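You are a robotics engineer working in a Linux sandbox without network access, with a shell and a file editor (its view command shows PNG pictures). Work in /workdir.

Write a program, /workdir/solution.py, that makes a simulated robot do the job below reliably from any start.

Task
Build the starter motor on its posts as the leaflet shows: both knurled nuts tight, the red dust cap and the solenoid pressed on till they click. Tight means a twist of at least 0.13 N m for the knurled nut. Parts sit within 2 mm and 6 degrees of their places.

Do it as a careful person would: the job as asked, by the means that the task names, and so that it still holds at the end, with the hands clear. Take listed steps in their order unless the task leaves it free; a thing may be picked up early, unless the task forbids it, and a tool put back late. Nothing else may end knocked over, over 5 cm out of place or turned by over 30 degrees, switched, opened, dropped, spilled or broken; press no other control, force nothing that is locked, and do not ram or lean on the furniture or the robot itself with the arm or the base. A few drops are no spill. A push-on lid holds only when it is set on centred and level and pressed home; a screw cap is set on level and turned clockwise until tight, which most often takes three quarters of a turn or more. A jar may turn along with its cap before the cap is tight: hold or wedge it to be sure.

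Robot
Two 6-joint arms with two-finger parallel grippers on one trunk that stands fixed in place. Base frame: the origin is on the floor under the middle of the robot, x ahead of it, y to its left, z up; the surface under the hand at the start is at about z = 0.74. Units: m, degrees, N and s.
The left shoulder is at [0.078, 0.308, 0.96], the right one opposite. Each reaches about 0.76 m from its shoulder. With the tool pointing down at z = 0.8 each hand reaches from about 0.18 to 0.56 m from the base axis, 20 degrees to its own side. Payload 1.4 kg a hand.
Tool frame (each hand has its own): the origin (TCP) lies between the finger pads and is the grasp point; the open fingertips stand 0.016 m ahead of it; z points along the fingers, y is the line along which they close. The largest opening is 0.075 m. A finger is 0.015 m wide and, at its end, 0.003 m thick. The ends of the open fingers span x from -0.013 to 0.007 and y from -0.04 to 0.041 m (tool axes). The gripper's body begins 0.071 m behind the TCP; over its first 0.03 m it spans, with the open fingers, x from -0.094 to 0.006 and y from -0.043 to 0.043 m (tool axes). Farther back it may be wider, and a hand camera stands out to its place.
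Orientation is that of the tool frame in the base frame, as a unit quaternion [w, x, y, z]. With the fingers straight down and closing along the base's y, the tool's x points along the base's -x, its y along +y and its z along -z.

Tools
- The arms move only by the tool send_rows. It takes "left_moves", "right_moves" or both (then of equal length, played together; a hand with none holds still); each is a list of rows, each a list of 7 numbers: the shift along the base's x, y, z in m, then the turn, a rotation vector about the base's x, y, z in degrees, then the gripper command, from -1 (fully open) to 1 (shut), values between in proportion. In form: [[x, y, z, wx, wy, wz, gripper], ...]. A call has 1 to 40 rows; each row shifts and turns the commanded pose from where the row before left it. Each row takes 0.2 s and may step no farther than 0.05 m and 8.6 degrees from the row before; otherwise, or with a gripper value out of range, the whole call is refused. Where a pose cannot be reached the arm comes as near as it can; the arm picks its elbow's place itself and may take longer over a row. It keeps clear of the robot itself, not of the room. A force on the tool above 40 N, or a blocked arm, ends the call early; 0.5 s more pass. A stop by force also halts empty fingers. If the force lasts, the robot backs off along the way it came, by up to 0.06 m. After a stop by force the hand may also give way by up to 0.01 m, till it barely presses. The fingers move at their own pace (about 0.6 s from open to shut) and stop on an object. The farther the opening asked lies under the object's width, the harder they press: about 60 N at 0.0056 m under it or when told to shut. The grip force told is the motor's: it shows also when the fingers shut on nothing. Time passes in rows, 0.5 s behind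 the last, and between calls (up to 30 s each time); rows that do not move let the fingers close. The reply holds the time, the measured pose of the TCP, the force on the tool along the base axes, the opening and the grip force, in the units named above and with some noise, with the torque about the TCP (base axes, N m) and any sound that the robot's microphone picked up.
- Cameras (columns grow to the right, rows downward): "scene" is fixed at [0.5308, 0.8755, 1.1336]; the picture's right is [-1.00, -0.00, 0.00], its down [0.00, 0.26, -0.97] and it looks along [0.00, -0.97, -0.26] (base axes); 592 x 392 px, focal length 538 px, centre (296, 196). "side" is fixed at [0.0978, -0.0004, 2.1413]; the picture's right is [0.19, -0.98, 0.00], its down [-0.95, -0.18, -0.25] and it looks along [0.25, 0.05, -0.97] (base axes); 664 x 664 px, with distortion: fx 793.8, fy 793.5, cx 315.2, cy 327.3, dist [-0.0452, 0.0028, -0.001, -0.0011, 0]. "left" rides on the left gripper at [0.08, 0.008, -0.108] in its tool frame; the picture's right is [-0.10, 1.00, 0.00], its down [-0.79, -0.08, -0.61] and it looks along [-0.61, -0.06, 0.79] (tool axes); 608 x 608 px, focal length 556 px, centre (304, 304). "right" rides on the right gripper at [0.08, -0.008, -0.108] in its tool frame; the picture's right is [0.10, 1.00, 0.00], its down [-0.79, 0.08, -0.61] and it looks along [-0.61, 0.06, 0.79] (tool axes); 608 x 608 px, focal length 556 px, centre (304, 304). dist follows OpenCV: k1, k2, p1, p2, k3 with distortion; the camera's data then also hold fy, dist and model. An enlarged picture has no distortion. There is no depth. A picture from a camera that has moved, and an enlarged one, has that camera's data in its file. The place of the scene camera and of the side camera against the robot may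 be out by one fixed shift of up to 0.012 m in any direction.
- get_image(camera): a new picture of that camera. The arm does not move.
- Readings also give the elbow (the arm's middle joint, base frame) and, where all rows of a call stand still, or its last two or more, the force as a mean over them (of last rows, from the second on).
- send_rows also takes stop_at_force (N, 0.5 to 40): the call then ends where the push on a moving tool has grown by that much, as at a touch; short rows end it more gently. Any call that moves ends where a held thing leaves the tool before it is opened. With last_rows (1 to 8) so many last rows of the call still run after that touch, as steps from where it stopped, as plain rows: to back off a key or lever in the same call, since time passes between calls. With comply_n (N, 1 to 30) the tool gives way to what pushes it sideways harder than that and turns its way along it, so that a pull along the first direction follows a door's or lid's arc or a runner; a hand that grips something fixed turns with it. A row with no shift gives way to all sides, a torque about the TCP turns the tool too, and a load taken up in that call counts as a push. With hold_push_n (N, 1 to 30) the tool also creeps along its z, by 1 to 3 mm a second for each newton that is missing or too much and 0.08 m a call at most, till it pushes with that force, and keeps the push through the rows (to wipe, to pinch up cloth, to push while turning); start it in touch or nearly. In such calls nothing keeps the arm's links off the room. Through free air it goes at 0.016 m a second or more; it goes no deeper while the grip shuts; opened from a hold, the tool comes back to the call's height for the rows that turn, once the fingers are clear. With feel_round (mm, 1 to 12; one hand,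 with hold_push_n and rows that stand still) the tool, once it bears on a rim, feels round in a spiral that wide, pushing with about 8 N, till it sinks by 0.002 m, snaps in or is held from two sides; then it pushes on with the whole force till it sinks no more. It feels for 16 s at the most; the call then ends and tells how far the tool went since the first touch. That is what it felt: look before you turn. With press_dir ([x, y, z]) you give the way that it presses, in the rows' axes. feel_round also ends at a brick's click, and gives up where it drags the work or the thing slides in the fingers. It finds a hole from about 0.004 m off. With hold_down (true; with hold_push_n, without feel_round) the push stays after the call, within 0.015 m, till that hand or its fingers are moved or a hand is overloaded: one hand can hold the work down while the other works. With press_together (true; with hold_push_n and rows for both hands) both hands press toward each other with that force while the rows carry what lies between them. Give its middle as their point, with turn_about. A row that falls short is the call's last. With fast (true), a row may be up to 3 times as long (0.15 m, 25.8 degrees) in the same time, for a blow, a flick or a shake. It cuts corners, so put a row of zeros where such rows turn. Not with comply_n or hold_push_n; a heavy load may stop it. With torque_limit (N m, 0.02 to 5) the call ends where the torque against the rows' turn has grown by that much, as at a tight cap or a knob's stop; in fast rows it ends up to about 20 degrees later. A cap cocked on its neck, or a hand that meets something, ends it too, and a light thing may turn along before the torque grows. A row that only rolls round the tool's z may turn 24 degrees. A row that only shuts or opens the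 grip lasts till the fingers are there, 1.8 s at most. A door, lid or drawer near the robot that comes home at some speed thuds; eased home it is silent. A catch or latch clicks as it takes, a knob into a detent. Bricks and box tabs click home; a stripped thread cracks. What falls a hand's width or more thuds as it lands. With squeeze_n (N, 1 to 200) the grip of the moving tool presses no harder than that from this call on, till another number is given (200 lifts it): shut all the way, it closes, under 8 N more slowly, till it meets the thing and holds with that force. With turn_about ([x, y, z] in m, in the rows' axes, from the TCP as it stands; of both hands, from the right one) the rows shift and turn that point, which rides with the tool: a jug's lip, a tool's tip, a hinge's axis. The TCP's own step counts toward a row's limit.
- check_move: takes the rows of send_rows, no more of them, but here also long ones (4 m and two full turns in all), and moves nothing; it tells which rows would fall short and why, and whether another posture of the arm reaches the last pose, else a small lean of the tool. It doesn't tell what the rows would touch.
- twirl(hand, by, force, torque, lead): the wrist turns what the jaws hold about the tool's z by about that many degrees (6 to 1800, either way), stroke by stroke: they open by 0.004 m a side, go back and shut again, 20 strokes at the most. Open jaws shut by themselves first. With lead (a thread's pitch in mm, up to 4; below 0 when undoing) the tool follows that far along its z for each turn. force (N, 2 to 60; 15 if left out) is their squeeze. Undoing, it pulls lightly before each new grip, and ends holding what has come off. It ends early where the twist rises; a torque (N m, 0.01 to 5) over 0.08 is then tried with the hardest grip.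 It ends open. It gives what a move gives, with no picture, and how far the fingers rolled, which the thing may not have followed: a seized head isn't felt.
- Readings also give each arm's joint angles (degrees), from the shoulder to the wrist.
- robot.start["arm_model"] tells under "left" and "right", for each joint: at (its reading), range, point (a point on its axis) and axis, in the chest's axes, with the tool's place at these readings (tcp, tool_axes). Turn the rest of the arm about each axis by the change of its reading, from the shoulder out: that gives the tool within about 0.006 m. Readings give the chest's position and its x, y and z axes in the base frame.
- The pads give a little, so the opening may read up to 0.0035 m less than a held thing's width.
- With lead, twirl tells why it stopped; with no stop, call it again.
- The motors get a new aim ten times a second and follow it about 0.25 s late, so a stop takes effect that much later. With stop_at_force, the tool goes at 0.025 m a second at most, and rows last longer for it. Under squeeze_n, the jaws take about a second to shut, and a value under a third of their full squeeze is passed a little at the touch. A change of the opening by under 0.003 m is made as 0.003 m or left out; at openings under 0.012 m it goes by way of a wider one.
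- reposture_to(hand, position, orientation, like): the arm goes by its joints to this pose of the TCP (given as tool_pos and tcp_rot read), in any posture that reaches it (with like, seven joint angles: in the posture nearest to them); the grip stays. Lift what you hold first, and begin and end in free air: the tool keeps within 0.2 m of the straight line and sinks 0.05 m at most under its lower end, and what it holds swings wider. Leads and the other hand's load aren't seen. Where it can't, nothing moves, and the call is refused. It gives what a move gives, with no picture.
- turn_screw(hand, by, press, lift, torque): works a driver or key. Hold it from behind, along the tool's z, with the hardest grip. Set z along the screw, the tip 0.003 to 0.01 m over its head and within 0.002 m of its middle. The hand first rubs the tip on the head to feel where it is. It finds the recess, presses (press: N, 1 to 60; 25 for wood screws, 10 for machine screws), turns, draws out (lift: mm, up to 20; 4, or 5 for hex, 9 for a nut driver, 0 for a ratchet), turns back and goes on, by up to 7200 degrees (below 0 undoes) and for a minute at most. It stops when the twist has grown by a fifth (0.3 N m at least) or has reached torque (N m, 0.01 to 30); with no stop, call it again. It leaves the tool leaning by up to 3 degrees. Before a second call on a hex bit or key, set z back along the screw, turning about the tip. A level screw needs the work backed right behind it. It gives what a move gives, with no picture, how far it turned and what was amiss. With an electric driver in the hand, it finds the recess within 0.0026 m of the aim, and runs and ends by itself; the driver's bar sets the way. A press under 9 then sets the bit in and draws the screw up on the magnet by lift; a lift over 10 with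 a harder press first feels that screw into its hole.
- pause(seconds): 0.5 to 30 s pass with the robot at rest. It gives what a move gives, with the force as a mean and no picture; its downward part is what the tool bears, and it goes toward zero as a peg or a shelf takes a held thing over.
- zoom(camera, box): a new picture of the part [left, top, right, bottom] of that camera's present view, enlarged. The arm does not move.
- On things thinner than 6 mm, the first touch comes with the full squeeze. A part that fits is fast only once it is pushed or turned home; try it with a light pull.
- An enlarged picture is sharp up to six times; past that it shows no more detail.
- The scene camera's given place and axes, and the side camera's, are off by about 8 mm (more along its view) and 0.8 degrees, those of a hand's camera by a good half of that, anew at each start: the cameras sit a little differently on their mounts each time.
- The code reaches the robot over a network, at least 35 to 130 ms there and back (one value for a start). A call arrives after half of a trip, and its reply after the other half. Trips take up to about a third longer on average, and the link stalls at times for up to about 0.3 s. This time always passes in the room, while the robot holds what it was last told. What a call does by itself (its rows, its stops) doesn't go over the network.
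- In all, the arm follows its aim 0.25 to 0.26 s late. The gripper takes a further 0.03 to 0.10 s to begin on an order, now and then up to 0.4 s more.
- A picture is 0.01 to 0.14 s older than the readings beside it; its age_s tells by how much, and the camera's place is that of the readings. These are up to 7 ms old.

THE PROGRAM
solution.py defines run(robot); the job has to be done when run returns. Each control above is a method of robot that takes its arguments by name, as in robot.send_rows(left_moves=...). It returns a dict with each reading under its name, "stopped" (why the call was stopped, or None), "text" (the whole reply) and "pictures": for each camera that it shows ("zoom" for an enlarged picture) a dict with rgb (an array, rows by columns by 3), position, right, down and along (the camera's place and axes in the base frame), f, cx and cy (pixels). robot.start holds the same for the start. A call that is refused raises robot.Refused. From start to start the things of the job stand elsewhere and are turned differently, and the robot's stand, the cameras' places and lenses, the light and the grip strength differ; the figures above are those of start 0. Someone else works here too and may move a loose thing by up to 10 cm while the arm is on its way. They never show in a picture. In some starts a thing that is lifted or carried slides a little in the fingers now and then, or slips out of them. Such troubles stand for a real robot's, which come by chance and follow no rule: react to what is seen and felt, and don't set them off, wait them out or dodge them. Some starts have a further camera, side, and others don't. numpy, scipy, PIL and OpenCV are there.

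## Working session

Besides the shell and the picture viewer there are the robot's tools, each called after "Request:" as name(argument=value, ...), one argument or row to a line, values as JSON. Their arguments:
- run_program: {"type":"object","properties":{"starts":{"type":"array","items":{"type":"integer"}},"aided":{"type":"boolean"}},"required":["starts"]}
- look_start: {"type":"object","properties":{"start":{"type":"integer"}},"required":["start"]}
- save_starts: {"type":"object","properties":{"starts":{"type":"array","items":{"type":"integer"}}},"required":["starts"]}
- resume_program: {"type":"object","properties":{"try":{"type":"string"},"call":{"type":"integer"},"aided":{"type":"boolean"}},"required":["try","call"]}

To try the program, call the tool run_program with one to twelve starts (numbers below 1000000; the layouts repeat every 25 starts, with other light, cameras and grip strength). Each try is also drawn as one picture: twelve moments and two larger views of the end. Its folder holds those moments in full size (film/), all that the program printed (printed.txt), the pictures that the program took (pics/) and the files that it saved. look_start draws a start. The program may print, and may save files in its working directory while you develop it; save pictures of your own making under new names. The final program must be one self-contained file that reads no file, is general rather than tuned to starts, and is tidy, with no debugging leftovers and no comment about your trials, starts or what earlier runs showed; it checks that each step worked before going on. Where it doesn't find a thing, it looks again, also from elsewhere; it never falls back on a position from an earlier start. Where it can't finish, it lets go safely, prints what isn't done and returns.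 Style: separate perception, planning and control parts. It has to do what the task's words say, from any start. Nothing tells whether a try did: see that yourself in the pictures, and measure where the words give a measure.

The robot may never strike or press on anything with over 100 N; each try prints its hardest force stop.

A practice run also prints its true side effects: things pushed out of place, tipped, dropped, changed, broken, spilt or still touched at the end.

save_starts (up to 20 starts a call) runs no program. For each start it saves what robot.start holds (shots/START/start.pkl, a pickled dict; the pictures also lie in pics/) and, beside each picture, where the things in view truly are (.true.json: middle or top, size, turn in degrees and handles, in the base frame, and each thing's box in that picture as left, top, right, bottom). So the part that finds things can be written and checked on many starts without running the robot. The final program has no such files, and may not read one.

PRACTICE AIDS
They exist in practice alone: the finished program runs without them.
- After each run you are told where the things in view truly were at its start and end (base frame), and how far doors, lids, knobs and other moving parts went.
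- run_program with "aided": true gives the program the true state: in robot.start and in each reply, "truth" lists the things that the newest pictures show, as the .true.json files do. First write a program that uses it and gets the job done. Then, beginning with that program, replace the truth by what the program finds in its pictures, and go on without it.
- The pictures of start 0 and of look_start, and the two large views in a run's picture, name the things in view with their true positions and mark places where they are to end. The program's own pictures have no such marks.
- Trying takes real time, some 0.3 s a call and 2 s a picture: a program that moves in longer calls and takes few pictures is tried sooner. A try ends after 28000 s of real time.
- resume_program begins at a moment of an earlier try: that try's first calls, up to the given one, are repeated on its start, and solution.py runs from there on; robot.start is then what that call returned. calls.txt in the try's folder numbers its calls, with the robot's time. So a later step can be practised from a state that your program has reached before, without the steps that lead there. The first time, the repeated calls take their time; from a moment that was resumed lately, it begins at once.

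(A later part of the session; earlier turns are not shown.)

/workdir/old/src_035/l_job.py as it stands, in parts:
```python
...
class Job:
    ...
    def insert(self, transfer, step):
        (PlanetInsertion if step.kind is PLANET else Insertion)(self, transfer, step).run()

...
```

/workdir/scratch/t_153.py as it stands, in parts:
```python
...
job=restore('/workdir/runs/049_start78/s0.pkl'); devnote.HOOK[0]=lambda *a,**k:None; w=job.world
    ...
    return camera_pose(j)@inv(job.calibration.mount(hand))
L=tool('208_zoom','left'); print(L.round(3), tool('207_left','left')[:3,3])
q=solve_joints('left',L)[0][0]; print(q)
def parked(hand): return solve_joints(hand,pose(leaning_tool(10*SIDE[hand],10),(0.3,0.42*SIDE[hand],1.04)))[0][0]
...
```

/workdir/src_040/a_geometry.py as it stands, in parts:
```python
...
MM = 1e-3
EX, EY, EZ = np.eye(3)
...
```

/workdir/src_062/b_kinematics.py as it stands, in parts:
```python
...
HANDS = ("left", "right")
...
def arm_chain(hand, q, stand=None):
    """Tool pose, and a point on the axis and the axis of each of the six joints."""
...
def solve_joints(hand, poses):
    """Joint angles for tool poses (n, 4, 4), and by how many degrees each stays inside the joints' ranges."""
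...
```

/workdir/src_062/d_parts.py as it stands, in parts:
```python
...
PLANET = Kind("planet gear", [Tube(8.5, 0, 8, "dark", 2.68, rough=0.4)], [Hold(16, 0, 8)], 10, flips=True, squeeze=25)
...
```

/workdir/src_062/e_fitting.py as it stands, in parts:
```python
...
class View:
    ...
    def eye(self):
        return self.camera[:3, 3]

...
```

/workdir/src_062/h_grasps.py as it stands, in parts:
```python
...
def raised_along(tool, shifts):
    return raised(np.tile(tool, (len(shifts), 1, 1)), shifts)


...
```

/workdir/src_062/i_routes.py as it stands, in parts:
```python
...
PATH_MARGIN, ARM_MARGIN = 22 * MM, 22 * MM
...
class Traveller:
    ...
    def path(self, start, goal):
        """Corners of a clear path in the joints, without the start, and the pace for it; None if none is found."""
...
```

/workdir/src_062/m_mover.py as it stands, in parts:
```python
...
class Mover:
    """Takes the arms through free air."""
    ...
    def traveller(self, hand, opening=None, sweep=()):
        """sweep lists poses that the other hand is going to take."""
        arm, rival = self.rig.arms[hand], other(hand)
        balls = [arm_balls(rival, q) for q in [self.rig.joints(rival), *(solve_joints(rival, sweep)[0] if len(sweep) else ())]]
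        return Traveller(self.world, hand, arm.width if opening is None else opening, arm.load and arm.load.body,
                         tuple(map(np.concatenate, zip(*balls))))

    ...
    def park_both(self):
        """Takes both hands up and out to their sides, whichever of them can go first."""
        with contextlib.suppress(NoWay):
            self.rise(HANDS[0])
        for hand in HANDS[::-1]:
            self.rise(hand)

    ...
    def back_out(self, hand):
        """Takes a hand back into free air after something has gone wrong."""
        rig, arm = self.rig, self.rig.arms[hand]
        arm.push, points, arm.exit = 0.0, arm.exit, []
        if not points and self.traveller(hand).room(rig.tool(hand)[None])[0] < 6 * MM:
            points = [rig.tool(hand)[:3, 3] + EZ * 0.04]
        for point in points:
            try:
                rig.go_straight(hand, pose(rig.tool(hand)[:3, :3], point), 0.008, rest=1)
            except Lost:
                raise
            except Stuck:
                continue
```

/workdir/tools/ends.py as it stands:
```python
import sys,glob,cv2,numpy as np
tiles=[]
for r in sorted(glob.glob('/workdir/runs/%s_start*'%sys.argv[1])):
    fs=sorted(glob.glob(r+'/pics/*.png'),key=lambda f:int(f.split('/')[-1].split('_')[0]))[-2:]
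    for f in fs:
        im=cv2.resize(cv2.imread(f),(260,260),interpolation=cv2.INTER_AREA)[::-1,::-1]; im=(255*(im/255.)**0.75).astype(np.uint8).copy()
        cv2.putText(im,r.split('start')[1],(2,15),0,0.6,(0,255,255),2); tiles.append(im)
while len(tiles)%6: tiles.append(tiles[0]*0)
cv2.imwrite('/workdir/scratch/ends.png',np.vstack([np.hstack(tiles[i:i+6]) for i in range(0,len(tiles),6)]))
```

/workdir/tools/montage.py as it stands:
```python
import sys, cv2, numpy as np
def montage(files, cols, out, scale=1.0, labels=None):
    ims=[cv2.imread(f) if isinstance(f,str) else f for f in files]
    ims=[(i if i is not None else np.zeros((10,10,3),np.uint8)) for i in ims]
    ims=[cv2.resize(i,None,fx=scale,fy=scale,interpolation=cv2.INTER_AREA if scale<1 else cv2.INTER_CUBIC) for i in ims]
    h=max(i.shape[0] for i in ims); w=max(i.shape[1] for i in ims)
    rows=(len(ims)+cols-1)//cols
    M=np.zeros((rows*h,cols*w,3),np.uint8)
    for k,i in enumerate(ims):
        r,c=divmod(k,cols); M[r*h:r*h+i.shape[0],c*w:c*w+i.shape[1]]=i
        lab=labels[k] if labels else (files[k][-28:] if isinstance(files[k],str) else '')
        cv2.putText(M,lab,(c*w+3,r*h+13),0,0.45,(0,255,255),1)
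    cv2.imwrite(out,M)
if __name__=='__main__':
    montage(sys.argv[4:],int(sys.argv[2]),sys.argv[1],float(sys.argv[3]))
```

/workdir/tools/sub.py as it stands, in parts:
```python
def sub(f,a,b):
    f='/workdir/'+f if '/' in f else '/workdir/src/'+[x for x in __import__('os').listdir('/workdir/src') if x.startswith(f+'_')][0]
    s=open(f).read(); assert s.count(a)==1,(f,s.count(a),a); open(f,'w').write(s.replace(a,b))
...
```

View /workdir/scratch/ends.png

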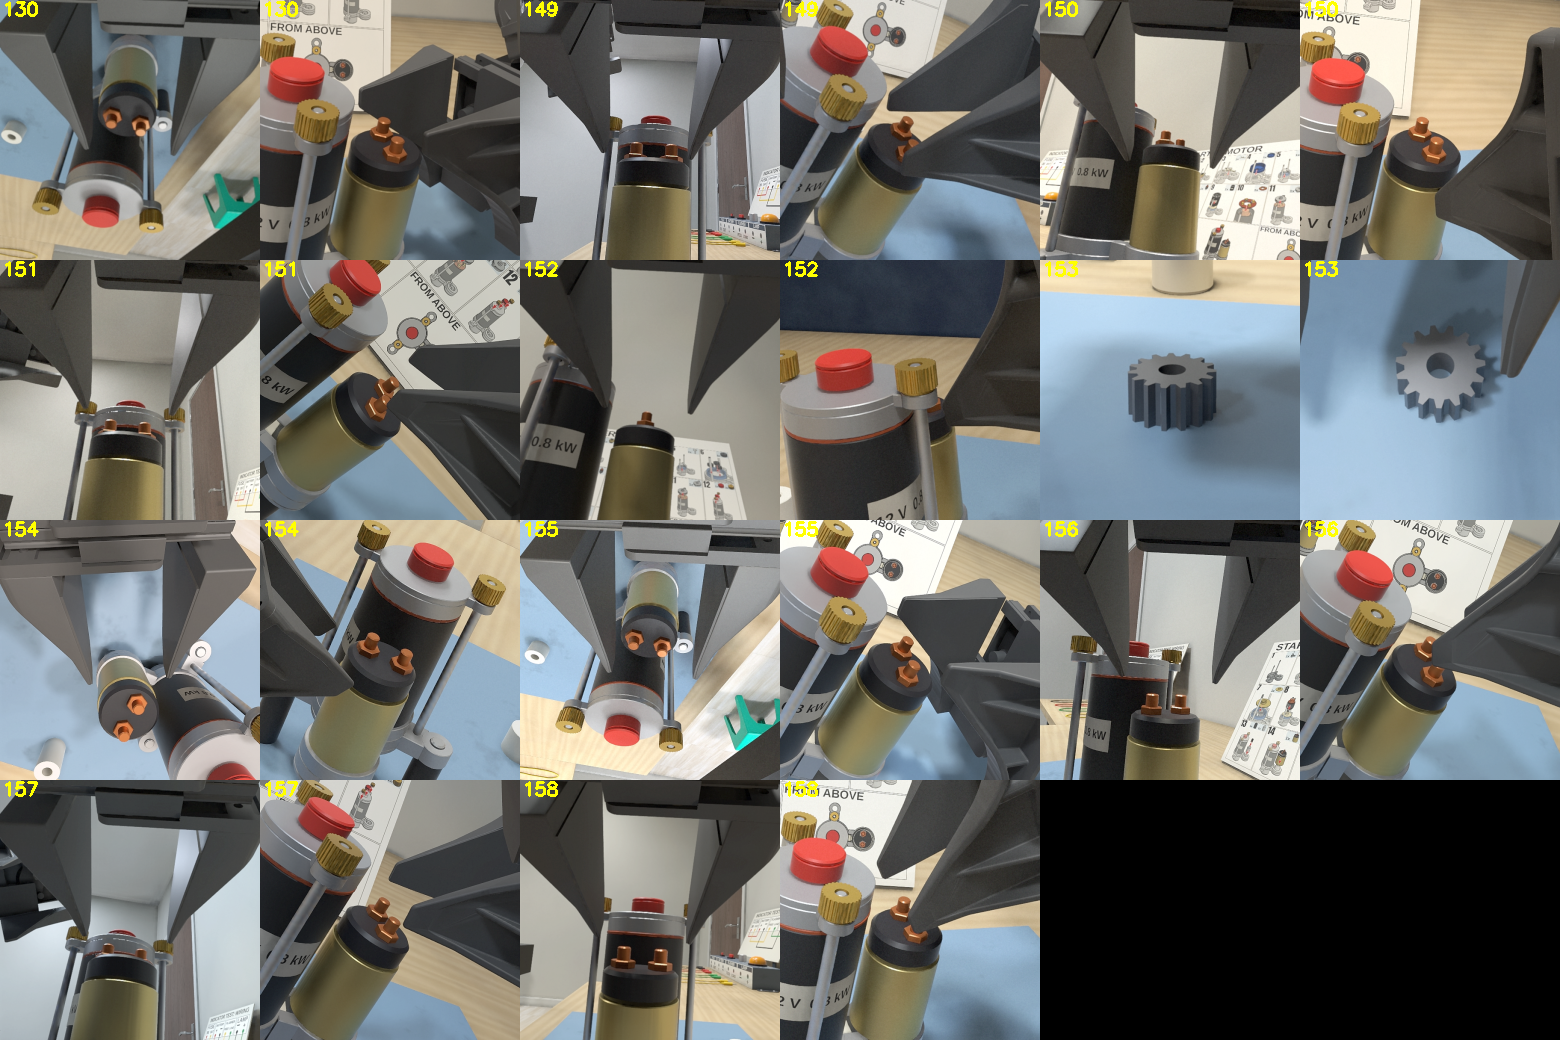

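```bash
cd /workdir/scratch && sed -i "s/L=tool('208_zoom','left')/L=tool('207_left','left')/" t_153.py && timeout 60 python3 t_153.py; sed -n 150,189p ../runs/062_start153/calls.txt | tr '\n' ';'; ls ../runs/062_start153/pics | grep png | tail -8; grep -n "def run" -A42 ../src/o_insertion.py | sed -n 1,60p; grep -n "def way_out" -A28 ../src/h_grasps.py
```

```text
[[-0.34 -0.1   0.93  0.43]
 [-0.03  0.99  0.1   0.16]
 [-0.94  0.01 -0.34  0.88]
 [ 0.    0.    0.    1.  ]] [0.43 0.16 0.88]
[ 34.3   12.47 148.14 -43.58 127.14  16.42]
0 [ 34.  12. 148. -44. 127.  16.] [432. 156. 878.] obst 5 ground 78 trunk 118 wrist 215
0.01 [ 34.  10. 147. -40. 127.  16.] [432. 156. 888.] obst 5 ground 88 trunk 119 wrist 225
0.02 [ 34.   8. 147. -37. 127.  16.] [432. 156. 898.] obst 5 ground 98 trunk 119 wrist 235
0.04 [ 34.   3. 145. -31. 127.  16.] [432. 156. 918.] obst 6 ground 118 trunk 119 wrist 255
0.08 [ 34.  -3. 140. -20. 127.  16.] [432. 156. 958.] obst 22 ground 158 trunk 126 wrist 295
0.13 [ 34.  -9. 132.  -6. 127.  16.] [ 432.  156. 1008.] obst 22 ground 208 trunk 148 wrist 345
None 1.8804855346679688
0 [ 34.  12. 148. -44. 127.  16.] [432. 156. 878.] obst 11 ground 78 trunk 118 wrist 215
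0.01 [ 34.  10. 147. -40. 127.  16.] [432. 156. 888.] obst 15 ground 88 trunk 119 wrist 225
0.02 [ 34.   8. 147. -37. 127.  16.] [432. 156. 898.] obst 15 ground 98 trunk 119 wrist 235
0.04 [ 34.   3. 145. -31. 127.  16.] [432. 156. 918.] obst 16 ground 118 trunk 119 wrist 255
0.08 [ 34.  -3. 140. -20. 127.  16.] [432. 156. 958.] obst 22 ground 158 trunk 126 wrist 295
0.13 [ 34.  -9. 132.  -6. 127.  16.] [ 432.  156. 1008.] obst 22 ground 208 trunk 148 wrist 345
(array([[ 34.1 ,  -3.4 , 140.07, -19.7 , 126.97,  16.31],
       [-25.53,   2.16,  88.63,  80.6 ,  87.73, -15.37]]), 1.0) 0.13086938858032227
150 287.1 s send_rows;151 288.2 s send_rows;152 289.2 s send_rows;153 290.8 s send_rows;154 291.8 s send_rows;155 293.0 s send_rows;156 302.7 s send_rows;157 304.3 s send_rows;158 305.9 s send_rows;159 309.6 s send_rows;160 309.7 s get_image;161 309.8 s zoom;162 311.7 s send_rows;163 312.9 s send_rows;164 314.1 s send_rows;165 315.2 s send_rows;166 316.2 s send_rows;167 316.3 s get_image;168 316.4 s zoom;169 317.8 s send_rows;170 319.0 s send_rows;171 319.1 s get_image;172 319.2 s zoom;173 320.5 s send_rows;174 321.5 s send_rows;175 323.7 s send_rows;176 324.7 s send_rows;177 326.2 s send_rows;178 326.3 s get_image;179 326.4 s zoom;180 337.8 s send_rows;181 339.1 s send_rows;182 371.1 s send_rows;183 404.5 s send_rows;184 404.6 s zoom;185 406.2 s send_rows;186 407.4 s send_rows;187 408.4 s send_rows;188 410.4 s send_rows;189 411.5 s send_rows;195_left.png
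196_zoom.png
200_left.png
201_zoom.png
207_left.png
208_zoom.png
216_zoom.png
235_zoom.png
157:    def run(self):
158-        """Returns views of the seat after the hand has left it."""
159-        self.approach()
160-        self.descend()
161-        self.let_go(self.give.opening)
162-        self.withdraw(self.give.way)
163-        return self.sight.seat_views(self.watchers, self.step)
164-
165-
166-class PlanetInsertion(Insertion):
167-    """A planet is let go once it is seen to have caught its pin, since the ring's rim stops the fingers there."""
168-
169-    def __init__(self, job, transfer):
170-        super().__init__(job, transfer)
171-        self.rim, self.pin = self.step.gates
172-        self.last, self.highest = self.pin.height - 2, 0
173-        self.least_opening, self.stalls = self.load.width, 0
174-
175-    def look(self, height):
176-        super().look(height)
177-        fingertips = apply(inv(self.load.T), gripper_points(np.array([self.arm.width]))[0])[:, 2].min() / MM
178-        self.last = max(self.rim.height - fingertips, self.pin.height - 2.5)
179-
180-    def check_way(self):
181-        if self.last > self.pin.height - 0.7 or self.stalls > 3:
182-            raise BadGrip("the planet gear lies too deep in the hand")
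183-        super().check_way()
184-
185-    def rise(self, by):
186-        self.rig.go_straight(self.hand, raised(self.tool, EZ * by * MM), 0.004, rest=1)
187-
188-    def has_caught(self):
189-        self.steady = False
190-        self.look(self.pin.height)
191-        x, y, height = self.offset()
192-        tilt = angle_between((self.tool @ self.load.T)[:3, 2], self.world.leaning(self.step, self.seat)[:3, 2])
193-        note("caught?", foot=self.offset(), tilt=tilt, last=self.last)
194-        centred = self.steady and self.load.score > 0.5 and math.hypot(x, y) < 1.0
195-        caught = centred and height < self.pin.height - 0.7 and tilt < 7
196-        self.stalls += centred and not caught
197-        return caught
198-
199-    def turn_carrier(self):
--
324:    def run(self):
325-        rig, hand, ahead, way = self.rig, self.hand, self.nudge.ahead, self.nudge.way
326-        self.approach()
327-        for _ in range(10):
328-            left = self.left_to_turn()
329-            pushed = motion_between(self.planned, self.tool, self.centre)[:3] @ ahead
330-            note("nudge", left=left, pushed=pushed / MM)
331-            if left < 2 or pushed > NUDGE_SLACK + 5 * MM:
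332-                break
333-            pushed += np.clip(0.6 * math.radians(left) * PIN_CIRCLE, 0.6, 1.2) * MM
334-            rig.settle(hand, raised(self.planned, ahead * pushed), self.point, (0.45, 0.45, 0.9, 2, 2, 1.5), 3)
335-        rig.go_straight(hand, raised(self.tool, unit(way) * 3 * MM - ahead * 2 * MM), 0.004, rest=1)
336-        self.withdraw(way)
337-
338-
339-class Tightening(Skill):
285:def way_out(hand, tool, opening, obstacles, load=None):
286-    """The cost of the best straight way that takes a hand into free air (up, back along its fingers, or aslant), and that
287-    way. The farther the hand is on it, the more room it should have from the first of the obstacles."""
288-    closing, back = tool[:3, 1], -tool[:3, 2]
289-    lengths = np.array([4, 10, 18, 28, 40, 55, 70, 85, 100, 120, 140, 160]) * MM
290-    aside, wanted, best = unit(cross(closing, EZ)), np.minimum(0.7 * MM + 0.1 * lengths, 7 * MM), (np.inf, None)
291-    for direction in [unit(EZ - closing[2] * closing), back, unit(back + EZ)] + [unit(EZ + k * aside) for k in (1, -1)]:
292-        tools = raised_along(tool, np.outer(lengths, direction))
293-        rooms = [some.clearance(tools, opening, opening, load) for some in obstacles]
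294-        room = np.min([obstacles[0].wrist_clearance(hand, tools), *rooms], 0)
295-        good = np.minimum.accumulate(room) > (2.5 if load else 0.7) * MM
296-        good &= np.minimum.accumulate(solve_joints(hand, tools)[1]) > 3
297-        good &= (np.minimum.accumulate(room[::-1])[::-1] > 11 * MM) & (lengths > 25 * MM)
298-        if good.any():
299-            cost = 0.6 * max((wanted / rooms[0])[:good.argmax() + 1].max() - 1, 0)
300-            best = (cost, direction * lengths[good.argmax()]) if cost < best[0] - 0.2 else best
301-        if best[0] < 0.2:
302-            break
303-    return best
304-
305-
306-def within_reach(site, tools):
307-    """Which of some tool poses, in the frame of a part, either hand can take where the part lies."""
308-    tools = site.T @ tools
309-    rows = np.flatnonzero(comes_from_above(tools))
310-    return rows[np.isfinite(np.minimum(*(reach_cost(hand, tools[rows]) for hand in HANDS)))]
311-
312-
313-def has_room(site, tools, width, slack=0.0):
```

```bash
cd /workdir && python3 - <<'E'
import sys; sys.path.insert(0,'tools')
from sub import *
sub('src/m_mover.py','''        if not points and self.traveller(hand).room(rig.tool(hand)[None])[0] < 6 * MM:
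            points = [rig.tool(hand)[:3, 3] + EZ * 0.04]
''','''        way_up = raised_along(rig.tool(hand), np.outer(np.linspace(0, 0.04, 5), EZ))
        room = self.traveller(hand).room(way_up)
        if not points and room[0] < (PATH_MARGIN / 2 if room.min() > 3 * MM else 6 * MM):
            points = [way_up[-1, :3, 3]]
''')
E
grep -n "def raised_along" -A5 src/*.py; cd scratch && cat > t_154.py <<'E'
from t_153 import *
import types
class FakeRig:
    def __init__(s,width,load=None):
        s.q={'left':q.copy(),'right':parked('right')}
        s.arms={h:types.SimpleNamespace(width=width,load=load if h=='right' else None,exit=[],push=0) for h in HANDS}
    def joints(s,h): return s.q[h]
    def tool(s,h): return arm_chain(h,s.q[h])[0]
    def go_straight(s,h,T,*a,**k): s.q[h]=solve_joints(h,T)[0][0]
    def travel(s,paths,pace):
        for h,p in paths.items(): s.q[h]=p[-1]
for width in (0.018,0.022,0.024,0.026,0.03,0.04):
    rig=FakeRig(width,types.SimpleNamespace(body=(PLANET.shape,np.eye(4)))); m=Mover(rig,job.calibration,w); tr=m.traveller('left')
    out='width %.0f room %.1f path %s:'%(width/MM,tr.room(L[None])[0]/MM,tr.path(q,parked('left')) is not None)
    for k in range(3):
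        for h in HANDS: m.back_out(h)
        try: m.park_both(); out+=' parked in recovery %d'%(k+1); break
        except NoWay: out+=' no way;'
    print(out,flush=True)
E
timeout 80 python3 t_154.py; cd ..; ls -l --time-style=full-iso runs/062_start*/printed.txt | awk '{print $7}' | sort | tail -1; python3 tools/montage.py scratch/m153.png 2 0.8 runs/062_start153/pics/207_left.png runs/062_start153/pics/208_zoom.png
```

```text
src/h_grasps.py:153:def raised_along(tool, shifts):
src/h_grasps.py-154-    return raised(np.tile(tool, (len(shifts), 1, 1)), shifts)
src/h_grasps.py-155-
src/h_grasps.py-156-
src/h_grasps.py-157-def comes_from_above(tools):
src/h_grasps.py-158-    return (np.abs(tools[:, 2, 1]) < 0.55) & (tools[:, 2, 2] < 0.2)
[[-0.34 -0.1   0.93  0.43]
 [-0.03  0.99  0.1   0.16]
 [-0.94  0.01 -0.34  0.88]
 [ 0.    0.    0.    1.  ]] [0.43 0.16 0.88]
[ 34.3   12.47 148.14 -43.58 127.14  16.42]
width 18 room 4.2 path False: parked in recovery 1
width 22 room 6.2 path False: parked in recovery 1
width 24 room 7.2 path False: parked in recovery 1
width 26 room 8.2 path False: parked in recovery 1
width 30 room 10.2 path True: parked in recovery 1
width 40 room 11.0 path True: parked in recovery 1
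00:48:04.287046824
```

View /workdir/scratch/m153.png

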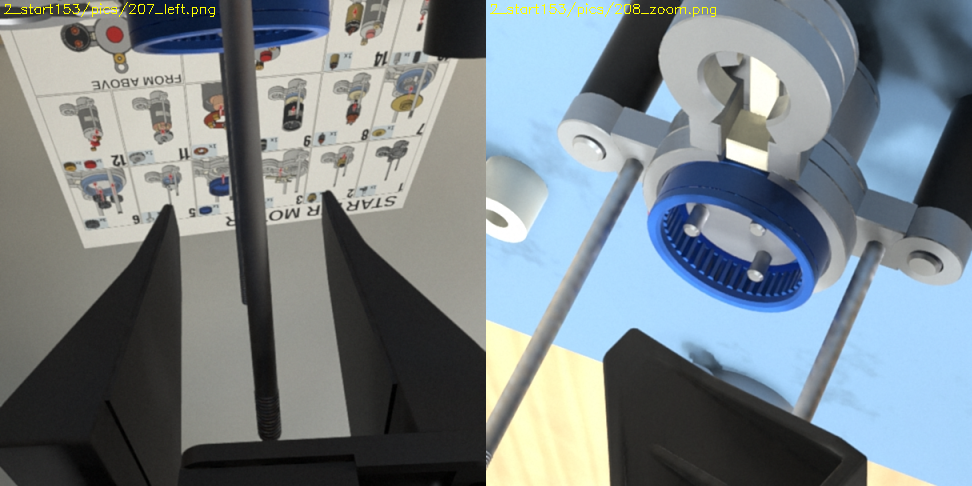

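```bash
cd /workdir && python3 tools/build.py solution_063.py && python3 tools/lint.py solution_063.py; diff solution_062.py solution_063.py; cp -r src src_063 && cp solution_063.py solution.py && python3 -c "import solution"
```

```text
4331 lines; longest 156
unused local __init__ layer 1882
unused local check hand 2544
unused local check group 2544
unused local goes_in depth 3957
3332,3333c3332,3335
<         if not points and self.traveller(hand).room(rig.tool(hand)[None])[0] < 6 * MM:
<             points = [rig.tool(hand)[:3, 3] + EZ * 0.04]
---
>         way_up = raised_along(rig.tool(hand), np.outer(np.linspace(0, 0.04, 5), EZ))
>         room = self.traveller(hand).room(way_up)
>         if not points and room[0] < (PATH_MARGIN / 2 if room.min() > 3 * MM else 6 * MM):
>             points = [way_up[-1, :3, 3]]
```

Request:
run_program(
  starts=[159,160,161,162,163,164,165,166,167,178],
)

```text
start 159: the program ran to its end; ended at 1621 s after 1118 calls; force stops 0; side effects: none; picture: runs/063_start159/film.png
truly, at the start (base frame, m): pinion drive middle [0.44, -0.28, 0.757], turned -172.0 degrees; shift fork middle [0.283, 0.039, 0.748], turned -81.0 degrees; ring gear middle [0.311, 0.327, 0.758], turned 43.0 degrees; planet carrier middle [0.627, 0.148, 0.773], turned -94.0 degrees; planet gear middle [0.587, -0.008, 0.756], turned 106.0 degrees; planet gear middle [0.258, -0.168, 0.744], turned 63.0 degrees; planet gear middle [0.624, -0.083, 0.744], turned -121.0 degrees; gear cover plate middle [0.292, -0.055, 0.754], turned -75.0 degrees; starter armature middle [0.304, 0.197, 0.803], turned 89.0 degrees; field frame middle [0.548, 0.073, 0.792], turned -61.0 degrees; brush plate middle [0.454, 0.175, 0.759], turned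 -90.0 degrees; end bracket middle [0.447, 0.268, 0.764], turned -90.0 degrees; solenoid plunger middle [0.271, -0.198, 0.751], turned -178.0 degrees; return spring middle [0.656, -0.118, 0.751], turned -84.0 degrees; knurled nut middle [0.368, -0.269, 0.746], turned -61.0 degrees; knurled nut middle [0.665, -0.051, 0.746], turned -86.0 degrees
truly, at the end (base frame, m): pinion drive middle [0.427, 0.055, 0.785], turned -15.0 degrees; shift fork middle [0.426, 0.028, 0.807], turned -91.0 degrees; ring gear middle [0.427, 0.055, 0.817], turned -1.0 degrees; planet carrier middle [0.427, 0.055, 0.79], turned -89.0 degrees; planet gear middle [0.421, 0.043, 0.819], turned 29.0 degrees; planet gear middle [0.441, 0.055, 0.819], turned 128.0 degrees; planet gear middle [0.42, 0.066, 0.819], turned 145.0 degrees; gear cover plate middle [0.426, 0.055, 0.83], turned -1.0 degrees; starter armature middle [0.426, 0.054, 0.866], turned 99.0 degrees; field frame middle [0.427, 0.055, 0.856], turned -90.0 degrees; brush plate middle [0.426, 0.055, 0.899], turned -180.0 degrees; end bracket middle [0.427, 0.054, 0.91], turned -90.0 degrees; solenoid plunger middle [0.427, -0.003, 0.829], turned -150.0 degrees; return spring middle [0.427, -0.003, 0.852], turned -50.0 degrees; knurled nut middle [0.389, 0.055, 0.917], turned -96.0 degrees; knurled nut middle [0.465, 0.055, 0.918], turned -87.0 degrees
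Trying again, since the planet gear is not where it was.
Trying again, since the planet gear has left the hand.
Trying again, since the grip has missed the brush plate.
The starter motor is built.

start 160: the program ran to its end; ended at 1678 s after 1145 calls; force stops 0; side effects: none; picture: runs/063_start160/film.png
truly, at the start (base frame, m): pinion drive middle [0.589, -0.282, 0.761], turned 68.0 degrees; shift fork middle [0.676, -0.177, 0.755], turned 161.0 degrees; ring gear middle [0.442, 0.309, 0.762], turned 52.0 degrees; planet carrier middle [0.464, -0.152, 0.785], turned 60.0 degrees; planet gear middle [0.336, -0.3, 0.744], turned 101.0 degrees; planet gear middle [0.678, -0.046, 0.744], turned -118.0 degrees; planet gear middle [0.453, -0.222, 0.756], turned -149.0 degrees; gear cover plate middle [0.365, 0.41, 0.746], turned 165.0 degrees; starter armature middle [0.359, 0.135, 0.803], turned -174.0 degrees; field frame middle [0.706, 0.127, 0.77], turned -93.0 degrees; brush plate middle [0.495, 0.216, 0.759], turned -177.0 degrees; end bracket middle [0.566, 0.356, 0.752], turned -89.0 degrees; solenoid plunger middle [0.41, 0.205, 0.774], turned 81.0 degrees; return spring middle [0.589, 0.08, 0.763], turned -4.0 degrees; knurled nut middle [0.327, -0.19, 0.746], turned -131.0 degrees; knurled nut middle [0.326, 0.04, 0.746], turned -48.0 degrees
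truly, at the end (base frame, m): pinion drive middle [0.477, 0.055, 0.785], turned 132.0 degrees; shift fork middle [0.476, 0.027, 0.807], turned -91.0 degrees; ring gear middle [0.476, 0.055, 0.817], turned 75.0 degrees; planet carrier middle [0.476, 0.055, 0.79], turned 151.0 degrees; planet gear middle [0.49, 0.055, 0.819], turned 158.0 degrees; planet gear middle [0.47, 0.043, 0.819], turned -71.0 degrees; planet gear middle [0.469, 0.067, 0.819], turned 35.0 degrees; gear cover plate middle [0.476, 0.055, 0.83], turned 165.0 degrees; starter armature middle [0.476, 0.055, 0.866], turned -154.0 degrees; field frame middle [0.476, 0.055, 0.856], turned -90.0 degrees; brush plate middle [0.476, 0.055, 0.899], turned 90.0 degrees; end bracket middle [0.476, 0.055, 0.91], turned -91.0 degrees; solenoid plunger middle [0.476, -0.003, 0.829], turned 64.0 degrees; return spring middle [0.476, -0.003, 0.852], turned 35.0 degrees; knurled nut middle [0.515, 0.055, 0.918], turned -112.0 degrees; knurled nut middle [0.439, 0.055, 0.917], turned -114.0 degrees
Trying again, since the planet gear can't be made out in the hand.
Trying again, since the planet gear lies too deep in the hand.
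Trying again, since there is no clear way.
Trying again, since the field frame lies otherwise than was planned for.
Trying again, since the brush plate has left the hand.
The starter motor is built.

start 161: the program ran to its end; ended at 1433 s after 993 calls; force stops 0; side effects: none; picture: runs/063_start161/film.png
truly, at the start (base frame, m): pinion drive middle [0.62, 0.011, 0.761], turned 60.0 degrees; shift fork middle [0.316, -0.089, 0.76], turned -118.0 degrees; ring gear middle [0.34, 0.206, 0.762], turned 61.0 degrees; planet carrier middle [0.543, -0.044, 0.785], turned 72.0 degrees; planet gear middle [0.277, 0.045, 0.744], turned -5.0 degrees; planet gear middle [0.277, -0.315, 0.744], turned 89.0 degrees; planet gear middle [0.348, -0.243, 0.756], turned -8.0 degrees; gear cover plate middle [0.361, 0.088, 0.758], turned 13.0 degrees; starter armature middle [0.521, 0.253, 0.791], turned -79.0 degrees; field frame middle [0.621, 0.199, 0.786], turned 54.0 degrees; brush plate middle [0.454, 0.075, 0.759], turned -90.0 degrees; end bracket middle [0.447, 0.168, 0.764], turned -90.0 degrees; solenoid plunger middle [0.524, 0.035, 0.774], turned -162.0 degrees; return spring middle [0.281, -0.203, 0.751], turned -172.0 degrees; knurled nut middle [0.448, -0.176, 0.758], turned 55.0 degrees; knurled nut middle [0.6, -0.261, 0.758], turned -36.0 degrees
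truly, at the end (base frame, m): pinion drive middle [0.427, -0.045, 0.785], turned 16.0 degrees; shift fork middle [0.427, -0.073, 0.807], turned -90.0 degrees; ring gear middle [0.427, -0.045, 0.817], turned 93.0 degrees; planet carrier middle [0.427, -0.045, 0.79], turned 26.0 degrees; planet gear middle [0.421, -0.033, 0.819], turned 62.0 degrees; planet gear middle [0.42, -0.056, 0.819], turned 38.0 degrees; planet gear middle [0.441, -0.046, 0.819], turned 53.0 degrees; gear cover plate middle [0.427, -0.045, 0.83], turned -46.0 degrees; starter armature middle [0.427, -0.046, 0.866], turned -94.0 degrees; field frame middle [0.426, -0.045, 0.856], turned -91.0 degrees; brush plate middle [0.426, -0.045, 0.899], turned -90.0 degrees; end bracket middle [0.427, -0.045, 0.91], turned -90.0 degrees; solenoid plunger middle [0.426, -0.103, 0.829], turned -83.0 degrees; return spring middle [0.425, -0.103, 0.852], turned 144.0 degrees; knurled nut middle [0.389, -0.045, 0.917], turned 10.0 degrees; knurled nut middle [0.465, -0.045, 0.918], turned -35.0 degrees
The starter motor is built.

start 162: the program ran to its end; ended at 1514 s after 822 calls; force stops 0; side effects: none; picture: runs/063_start162/film.png
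truly, at the start (base frame, m): pinion drive middle [0.624, 0.023, 0.761], turned -26.0 degrees; shift fork middle [0.6, 0.102, 0.76], turned 170.0 degrees; ring gear middle [0.332, 0.312, 0.762], turned 48.0 degrees; planet carrier middle [0.458, -0.085, 0.785], turned -14.0 degrees; planet gear middle [0.65, -0.07, 0.744], turned -172.0 degrees; planet gear middle [0.577, 0.041, 0.756], turned 63.0 degrees; planet gear middle [0.276, -0.086, 0.744], turned 23.0 degrees; gear cover plate middle [0.637, 0.171, 0.746], turned -16.0 degrees; starter armature middle [0.29, 0.138, 0.791], turned 11.0 degrees; field frame middle [0.552, 0.268, 0.792], turned -90.0 degrees; brush plate middle [0.395, 0.151, 0.759], turned -155.0 degrees; end bracket middle [0.438, 0.314, 0.764], turned -174.0 degrees; solenoid plunger middle [0.304, -0.274, 0.762], turned -178.0 degrees; return spring middle [0.563, -0.14, 0.763], turned -96.0 degrees; knurled nut middle [0.508, -0.102, 0.758], turned -40.0 degrees; knurled nut middle [0.276, -0.179, 0.746], turned 28.0 degrees
truly, at the end (base frame, m): pinion drive middle [0.428, 0.055, 0.785], turned 27.0 degrees; shift fork middle [0.427, 0.028, 0.807], turned -91.0 degrees; ring gear middle [0.428, 0.055, 0.817], turned 168.0 degrees; planet carrier middle [0.428, 0.055, 0.79], turned 28.0 degrees; planet gear middle [0.421, 0.067, 0.819], turned -88.0 degrees; planet gear middle [0.437, 0.067, 0.822], turned 49.0 degrees; planet gear middle [0.441, 0.055, 0.819], turned -65.0 degrees; gear cover plate middle [0.637, 0.171, 0.746], turned -16.0 degrees; starter armature middle [0.29, 0.138, 0.791], turned 11.0 degrees; field frame middle [0.552, 0.268, 0.792], turned -90.0 degrees; brush plate middle [0.395, 0.151, 0.759], turned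 -155.0 degrees; end bracket middle [0.438, 0.314, 0.764], turned -174.0 degrees; solenoid plunger middle [0.304, -0.274, 0.762], turned -178.0 degrees; return spring middle [0.563, -0.14, 0.763], turned -96.0 degrees; knurled nut middle [0.508, -0.102, 0.758], turned -40.0 degrees; knurled nut middle [0.276, -0.179, 0.746], turned 28.0 degrees
Trying again, since the planet gear has left the hand.
Trying again, since the planet gear can't be gripped where it seems to lie.
Trying again, since the planet gear can't be gripped where it seems to lie.
Trying again, since the planet gear can't be gripped where it seems to lie.
Trying again, since the planet gear can't be gripped where it seems to lie.
Trying again, since the planet gear can't be gripped where it seems to lie.
Trying again, since the planet gear can't be gripped where it seems to lie.
Trying again, since the planet gear is not where it was.
Trying again, since the planet gear can't be gripped where it seems to lie.
Trying again, since the planet gear can't be gripped where it seems to lie.
Stopped, since the planet gear could not be put in its place. Not done: fit the planet gear, fit the gear cover plate, fit the armature, fit the field frame, fit the brush plate, fit the end bracket, fit the dust cap, fit the knurled nut, fit the knurled nut, fit the solenoid plunger, fit the return spring, fit the solenoid, tighten the nuts.

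start 163: the program ran to its end; ended at 1444 s after 953 calls; force stops 0; side effects: none; picture: runs/063_start163/film.png
truly, at the start (base frame, m): pinion drive middle [0.637, -0.039, 0.761], turned 151.0 degrees; shift fork middle [0.287, 0.053, 0.753], turned 122.0 degrees; ring gear middle [0.3, 0.383, 0.757], turned -5.0 degrees; planet carrier middle [0.65, -0.164, 0.773], turned -32.0 degrees; planet gear middle [0.371, 0.24, 0.756], turned -90.0 degrees; planet gear middle [0.521, 0.135, 0.756], turned -11.0 degrees; planet gear middle [0.314, 0.139, 0.756], turned -163.0 degrees; gear cover plate middle [0.346, -0.049, 0.758], turned 100.0 degrees; starter armature middle [0.597, 0.128, 0.803], turned 114.0 degrees; field frame middle [0.629, 0.328, 0.786], turned -70.0 degrees; brush plate middle [0.454, 0.225, 0.759], turned -90.0 degrees; end bracket middle [0.472, 0.329, 0.764], turned -157.0 degrees; solenoid plunger middle [0.363, -0.24, 0.762], turned 167.0 degrees; return spring middle [0.53, 0.019, 0.763], turned 0.0 degrees; knurled nut middle [0.276, 0.275, 0.746], turned 91.0 degrees; knurled nut middle [0.406, -0.184, 0.758], turned 82.0 degrees
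truly, at the end (base frame, m): pinion drive middle [0.427, 0.105, 0.785], turned -141.0 degrees; ring gear middle [0.427, 0.105, 0.817], turned 159.0 degrees; planet carrier middle [0.427, 0.105, 0.79], turned 30.0 degrees; planet gear middle [0.441, 0.105, 0.819], turned -152.0 degrees; planet gear middle [0.421, 0.117, 0.819], turned 1.0 degrees; planet gear middle [0.421, 0.093, 0.819], turned -105.0 degrees; starter armature middle [0.428, 0.104, 0.866], turned 125.0 degrees; field frame middle [0.428, 0.104, 0.856], turned -90.0 degrees; brush plate middle [0.428, 0.104, 0.899], turned -90.0 degrees; end bracket middle [0.427, 0.105, 0.91], turned 90.0 degrees; solenoid plunger middle [0.427, 0.047, 0.829], turned -123.0 degrees; return spring middle [0.427, 0.047, 0.852], turned 15.0 degrees; knurled nut middle [0.389, 0.105, 0.917], turned 16.0 degrees; knurled nut middle [0.465, 0.105, 0.918], turned 98.0 degrees; dust cap middle [0.427, 0.105, 0.919], turned 123.0 degrees; starter solenoid coil middle [0.427, 0.047, 0.853], turned 90.0 degrees
Trying again, since the solenoid lies otherwise than was planned for.
The starter motor is built.

start 164: the program ran to its end; ended at 1737 s after 1096 calls; force stops 0; side effects: none; picture: runs/063_start164/film.png
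truly, at the start (base frame, m): pinion drive middle [0.587, -0.008, 0.773], turned -81.0 degrees; shift fork middle [0.537, 0.08, 0.76], turned 85.0 degrees; ring gear middle [0.631, 0.275, 0.75], turned -85.0 degrees; planet carrier middle [0.622, -0.149, 0.773], turned -59.0 degrees; planet gear middle [0.638, -0.072, 0.744], turned 168.0 degrees; planet gear middle [0.276, 0.005, 0.744], turned -175.0 degrees; planet gear middle [0.412, -0.115, 0.756], turned 114.0 degrees; gear cover plate middle [0.303, 0.225, 0.758], turned 111.0 degrees; starter armature middle [0.478, 0.412, 0.791], turned -55.0 degrees; field frame middle [0.593, 0.195, 0.792], turned 98.0 degrees; brush plate middle [0.401, 0.239, 0.759], turned -68.0 degrees; end bracket middle [0.339, 0.371, 0.763], turned 45.0 degrees; solenoid plunger middle [0.52, -0.083, 0.774], turned -64.0 degrees; return spring middle [0.335, 0.119, 0.763], turned 123.0 degrees; knurled nut middle [0.275, -0.082, 0.746], turned 27.0 degrees; knurled nut middle [0.319, 0.044, 0.758], turned -117.0 degrees
truly, at the end (base frame, m): pinion drive middle [0.427, 0.105, 0.785], turned -34.0 degrees; shift fork middle [0.427, 0.077, 0.807], turned -90.0 degrees; ring gear middle [0.427, 0.105, 0.817], turned 124.0 degrees; planet carrier middle [0.427, 0.105, 0.79], turned 30.0 degrees; planet gear middle [0.42, 0.093, 0.819], turned 113.0 degrees; planet gear middle [0.44, 0.105, 0.819], turned 113.0 degrees; planet gear middle [0.42, 0.116, 0.819], turned 20.0 degrees; starter armature middle [0.428, 0.104, 0.866], turned -67.0 degrees; field frame middle [0.427, 0.104, 0.856], turned -90.0 degrees; brush plate middle [0.427, 0.104, 0.899], turned -90.0 degrees; end bracket middle [0.427, 0.104, 0.91], turned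 -90.0 degrees; solenoid plunger middle [0.427, 0.047, 0.829], turned 63.0 degrees; return spring middle [0.427, 0.047, 0.852], turned 107.0 degrees; knurled nut middle [0.389, 0.105, 0.917], turned -118.0 degrees; knurled nut middle [0.465, 0.105, 0.918], turned -141.0 degrees; dust cap middle [0.427, 0.104, 0.919], turned -72.0 degrees
Trying again, since the planet carrier is not where it was.
Trying again, since the planet carrier lies otherwise than was planned for.
Trying again, since the planet gear lies too deep in the hand.
Trying again, since the end bracket has left the hand.
Trying again, since the knurled nut lies otherwise than was planned for.
Trying again, since the solenoid plunger has left the hand.
The starter motor is built.

start 165: the program ran to its end; ended at 1604 s after 1038 calls; force stops 0; side effects: none; picture: runs/063_start165/film.png
truly, at the start (base frame, m): pinion drive middle [0.47, -0.082, 0.773], turned -152.0 degrees; shift fork middle [0.686, 0.321, 0.748], turned 111.0 degrees; ring gear middle [0.381, 0.282, 0.762], turned 43.0 degrees; planet carrier middle [0.688, -0.191, 0.773], turned -166.0 degrees; planet gear middle [0.348, 0.018, 0.747], turned -90.0 degrees; planet gear middle [0.346, -0.214, 0.744], turned 135.0 degrees; planet gear middle [0.333, -0.117, 0.744], turned -66.0 degrees; gear cover plate middle [0.327, 0.201, 0.751], turned -3.0 degrees; starter armature middle [0.552, 0.41, 0.791], turned 49.0 degrees; field frame middle [0.705, 0.13, 0.77], turned 87.0 degrees; brush plate middle [0.478, 0.214, 0.759], turned 176.0 degrees; end bracket middle [0.497, 0.318, 0.764], turned -90.0 degrees; solenoid plunger middle [0.323, -0.04, 0.762], turned -135.0 degrees; return spring middle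 [0.318, 0.082, 0.751], turned -21.0 degrees; knurled nut middle [0.402, -0.09, 0.758], turned 71.0 degrees; knurled nut middle [0.368, 0.092, 0.758], turned 3.0 degrees
truly, at the end (base frame, m): pinion drive middle [0.477, 0.105, 0.785], turned -80.0 degrees; shift fork middle [0.477, 0.077, 0.807], turned -91.0 degrees; ring gear middle [0.477, 0.105, 0.817], turned -168.0 degrees; planet carrier middle [0.477, 0.105, 0.79], turned -93.0 degrees; planet gear middle [0.47, 0.093, 0.819], turned 141.0 degrees; planet gear middle [0.471, 0.117, 0.819], turned -118.0 degrees; planet gear middle [0.491, 0.104, 0.819], turned -161.0 degrees; gear cover plate middle [0.478, 0.105, 0.83], turned 63.0 degrees; starter armature middle [0.478, 0.104, 0.866], turned 32.0 degrees; field frame middle [0.478, 0.105, 0.856], turned -90.0 degrees; brush plate middle [0.477, 0.104, 0.899], turned 90.0 degrees; end bracket middle [0.478, 0.105, 0.91], turned -90.0 degrees; solenoid plunger middle [0.477, 0.047, 0.829], turned -179.0 degrees; return spring middle [0.477, 0.048, 0.852], turned -35.0 degrees; knurled nut middle [0.515, 0.105, 0.918], turned 64.0 degrees; knurled nut middle [0.439, 0.105, 0.917], turned -62.0 degrees
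Trying again, since the solenoid lies otherwise than was planned for.
Trying again, since the solenoid lies otherwise than was planned for.
The starter motor is built.

start 166: the program ran to its end; ended at 1380 s after 952 calls; force stops 0; side effects: none; picture: runs/063_start166/film.png
truly, at the start (base frame, m): pinion drive middle [0.478, 0.121, 0.773], turned 86.0 degrees; shift fork middle [0.569, 0.149, 0.756], turned 0.0 degrees; ring gear middle [0.269, 0.402, 0.75], turned 92.0 degrees; planet carrier middle [0.234, -0.123, 0.773], turned 5.0 degrees; planet gear middle [0.328, -0.005, 0.756], turned -1.0 degrees; planet gear middle [0.398, -0.131, 0.756], turned -36.0 degrees; planet gear middle [0.601, -0.02, 0.744], turned -165.0 degrees; gear cover plate middle [0.256, 0.13, 0.758], turned 10.0 degrees; starter armature middle [0.263, 0.045, 0.803], turned -144.0 degrees; field frame middle [0.521, 0.329, 0.792], turned 56.0 degrees; brush plate middle [0.404, 0.225, 0.759], turned -90.0 degrees; end bracket middle [0.392, 0.357, 0.764], turned -136.0 degrees; solenoid plunger middle [0.231, -0.209, 0.762], turned -103.0 degrees; return spring middle [0.528, -0.22, 0.751], turned -96.0 degrees; knurled nut middle [0.297, -0.229, 0.746], turned 43.0 degrees; knurled nut middle [0.371, -0.09, 0.758], turned -65.0 degrees
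truly, at the end (base frame, m): shift fork middle [0.377, 0.078, 0.807], turned -90.0 degrees; ring gear middle [0.377, 0.105, 0.817], turned 143.0 degrees; planet carrier middle [0.377, 0.105, 0.79], turned 32.0 degrees; planet gear middle [0.391, 0.106, 0.819], turned 33.0 degrees; planet gear middle [0.37, 0.117, 0.819], turned -155.0 degrees; planet gear middle [0.371, 0.093, 0.819], turned 153.0 degrees; gear cover plate middle [0.378, 0.105, 0.83], turned -122.0 degrees; starter armature middle [0.378, 0.105, 0.866], turned -112.0 degrees; field frame middle [0.378, 0.105, 0.856], turned -90.0 degrees; brush plate middle [0.378, 0.105, 0.899], turned -90.0 degrees; end bracket middle [0.378, 0.105, 0.91], turned -90.0 degrees; solenoid plunger middle [0.377, 0.047, 0.829], turned -176.0 degrees; return spring middle [0.377, 0.048, 0.852], turned -84.0 degrees; knurled nut middle [0.339, 0.105, 0.917], turned 30.0 degrees; knurled nut middle [0.415, 0.105, 0.918], turned -64.0 degrees; dust cap middle [0.378, 0.105, 0.919], turned -31.0 degrees
Trying again, since the planet gear lies too deep in the hand.
The starter motor is built.

start 167: the program ran to its end; ended at 1435 s after 987 calls; force stops 0; side effects: none; picture: runs/063_start167/film.png
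truly, at the start (base frame, m): pinion drive middle [0.507, -0.236, 0.761], turned -142.0 degrees; shift fork middle [0.508, 0.075, 0.76], turned -134.0 degrees; ring gear middle [0.247, 0.135, 0.76], turned 154.0 degrees; planet carrier middle [0.562, 0.206, 0.773], turned 115.0 degrees; planet gear middle [0.41, -0.132, 0.756], turned 37.0 degrees; planet gear middle [0.592, -0.138, 0.744], turned 9.0 degrees; planet gear middle [0.35, -0.092, 0.756], turned -54.0 degrees; gear cover plate middle [0.27, 0.423, 0.746], turned -130.0 degrees; starter armature middle [0.303, 0.247, 0.803], turned -78.0 degrees; field frame middle [0.537, 0.316, 0.792], turned -157.0 degrees; brush plate middle [0.433, 0.203, 0.759], turned -96.0 degrees; end bracket middle [0.428, 0.396, 0.752], turned -80.0 degrees; solenoid plunger middle [0.585, 0.026, 0.762], turned 136.0 degrees; return spring middle [0.232, -0.072, 0.751], turned -121.0 degrees; knurled nut middle [0.269, -0.043, 0.758], turned 58.0 degrees; knurled nut middle [0.225, 0.207, 0.746], turned -106.0 degrees
truly, at the end (base frame, m): pinion drive middle [0.376, 0.105, 0.785], turned -71.0 degrees; shift fork middle [0.376, 0.078, 0.807], turned -91.0 degrees; ring gear middle [0.376, 0.105, 0.817], turned -133.0 degrees; planet carrier middle [0.376, 0.105, 0.79], turned 151.0 degrees; planet gear middle [0.369, 0.117, 0.819], turned 53.0 degrees; planet gear middle [0.37, 0.093, 0.819], turned 23.0 degrees; planet gear middle [0.39, 0.105, 0.819], turned -152.0 degrees; gear cover plate middle [0.376, 0.105, 0.83], turned 113.0 degrees; starter armature middle [0.376, 0.105, 0.866], turned -75.0 degrees; field frame middle [0.376, 0.105, 0.856], turned -90.0 degrees; brush plate middle [0.376, 0.105, 0.899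], turned -90.0 degrees; end bracket middle [0.376, 0.105, 0.91], turned -90.0 degrees; solenoid plunger middle [0.376, 0.047, 0.829], turned -177.0 degrees; return spring middle [0.376, 0.048, 0.852], turned 103.0 degrees; knurled nut middle [0.415, 0.105, 0.918], turned 71.0 degrees; knurled nut middle [0.339, 0.105, 0.917], turned -107.0 degrees
Trying again, since the shift fork is not where it was.
Trying again, since the planet gear lies too deep in the hand.
The starter motor is built.

start 178: the program ran to its end; ended at 1439 s after 952 calls; force stops 0; side effects: none; picture: runs/063_start178/film.png
truly, at the start (base frame, m): pinion drive middle [0.605, -0.15, 0.761], turned 96.0 degrees; shift fork middle [0.368, 0.008, 0.76], turned -118.0 degrees; ring gear middle [0.333, 0.411, 0.762], turned -19.0 degrees; planet carrier middle [0.424, -0.084, 0.785], turned 11.0 degrees; planet gear middle [0.512, 0.011, 0.756], turned 44.0 degrees; planet gear middle [0.584, 0.112, 0.756], turned -120.0 degrees; planet gear middle [0.53, -0.072, 0.756], turned 30.0 degrees; gear cover plate middle [0.284, 0.06, 0.753], turned -3.0 degrees; starter armature middle [0.271, 0.21, 0.791], turned -61.0 degrees; field frame middle [0.634, 0.336, 0.786], turned -169.0 degrees; brush plate middle [0.46, 0.26, 0.759], turned -126.0 degrees; end bracket middle [0.451, 0.402, 0.764], turned -148.0 degrees; solenoid plunger middle [0.653, -0.05, 0.762], turned 147.0 degrees; return spring middle [0.626, 0.233, 0.746], turned -87.0 degrees; knurled nut middle [0.337, -0.164, 0.746], turned -53.0 degrees; knurled nut middle [0.305, -0.11, 0.758], turned 39.0 degrees
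truly, at the end (base frame, m): pinion drive middle [0.427, 0.155, 0.785], turned 157.0 degrees; shift fork middle [0.427, 0.127, 0.807], turned -91.0 degrees; ring gear middle [0.427, 0.155, 0.817], turned 0.0 degrees; planet carrier middle [0.427, 0.155, 0.79], turned 30.0 degrees; planet gear middle [0.42, 0.167, 0.819], turned 136.0 degrees; planet gear middle [0.44, 0.155, 0.819], turned 70.0 degrees; gear cover plate middle [0.427, 0.155, 0.83], turned -97.0 degrees; starter armature middle [0.426, 0.155, 0.866], turned -18.0 degrees; field frame middle [0.427, 0.155, 0.856], turned -90.0 degrees; brush plate middle [0.427, 0.155, 0.899], turned -180.0 degrees; end bracket middle [0.426, 0.154, 0.91], turned 90.0 degrees; solenoid plunger middle [0.427, 0.097, 0.829], turned -167.0 degrees; return spring middle [0.427, 0.097, 0.852], turned 149.0 degrees; knurled nut middle [0.465, 0.155, 0.918], turned -30.0 degrees; knurled nut middle [0.389, 0.155, 0.917], turned 26.0 degrees; dust cap middle [0.426, 0.154, 0.919], turned 48.0 degrees
Trying again, since a move was cut short.
The starter motor is built.
```

```bash
cd /workdir && cmp solution.py solution_063.py && cmp solution.py runs/063_start178/solution.py && echo same; python3 tools/ends.py 063; grep -nEi "note\(|pickle|[^_a-z.]open\(|truth|trial|earlier run|start [0-9]" solution.py | head; grep -n "class Tightening" -A62 solution.py | grep -nEi "torque|twist|TIGHT"; grep -nE "click" solution.py | cut -c1-170
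```

```text
same
1:4013:class Tightening(Skill):
4:4016-    PITCH, CLEAR, TIGHT = 1.0, 0.15, 0.18
6:4018-    def __init__(self, job, step, nut, tight):
7:4019-        self.seat, self.nut, self.tight = job.world.seat(step), nut, tight
41:4053-        """Turns the nut on by some poses of the stroke. Tells the twist there, beyond that of a nut that runs free."""
45:4057-        twist = self.rig.reply[self.hand + "_torque"][2]
46:4058-        return twist - np.median(self.arm.free_twists or [0.04])
3912:    """A part that is pressed on till it clicks."""
3949:                raise Stuck(f"the {self.load.kind.name} has not clicked")
```

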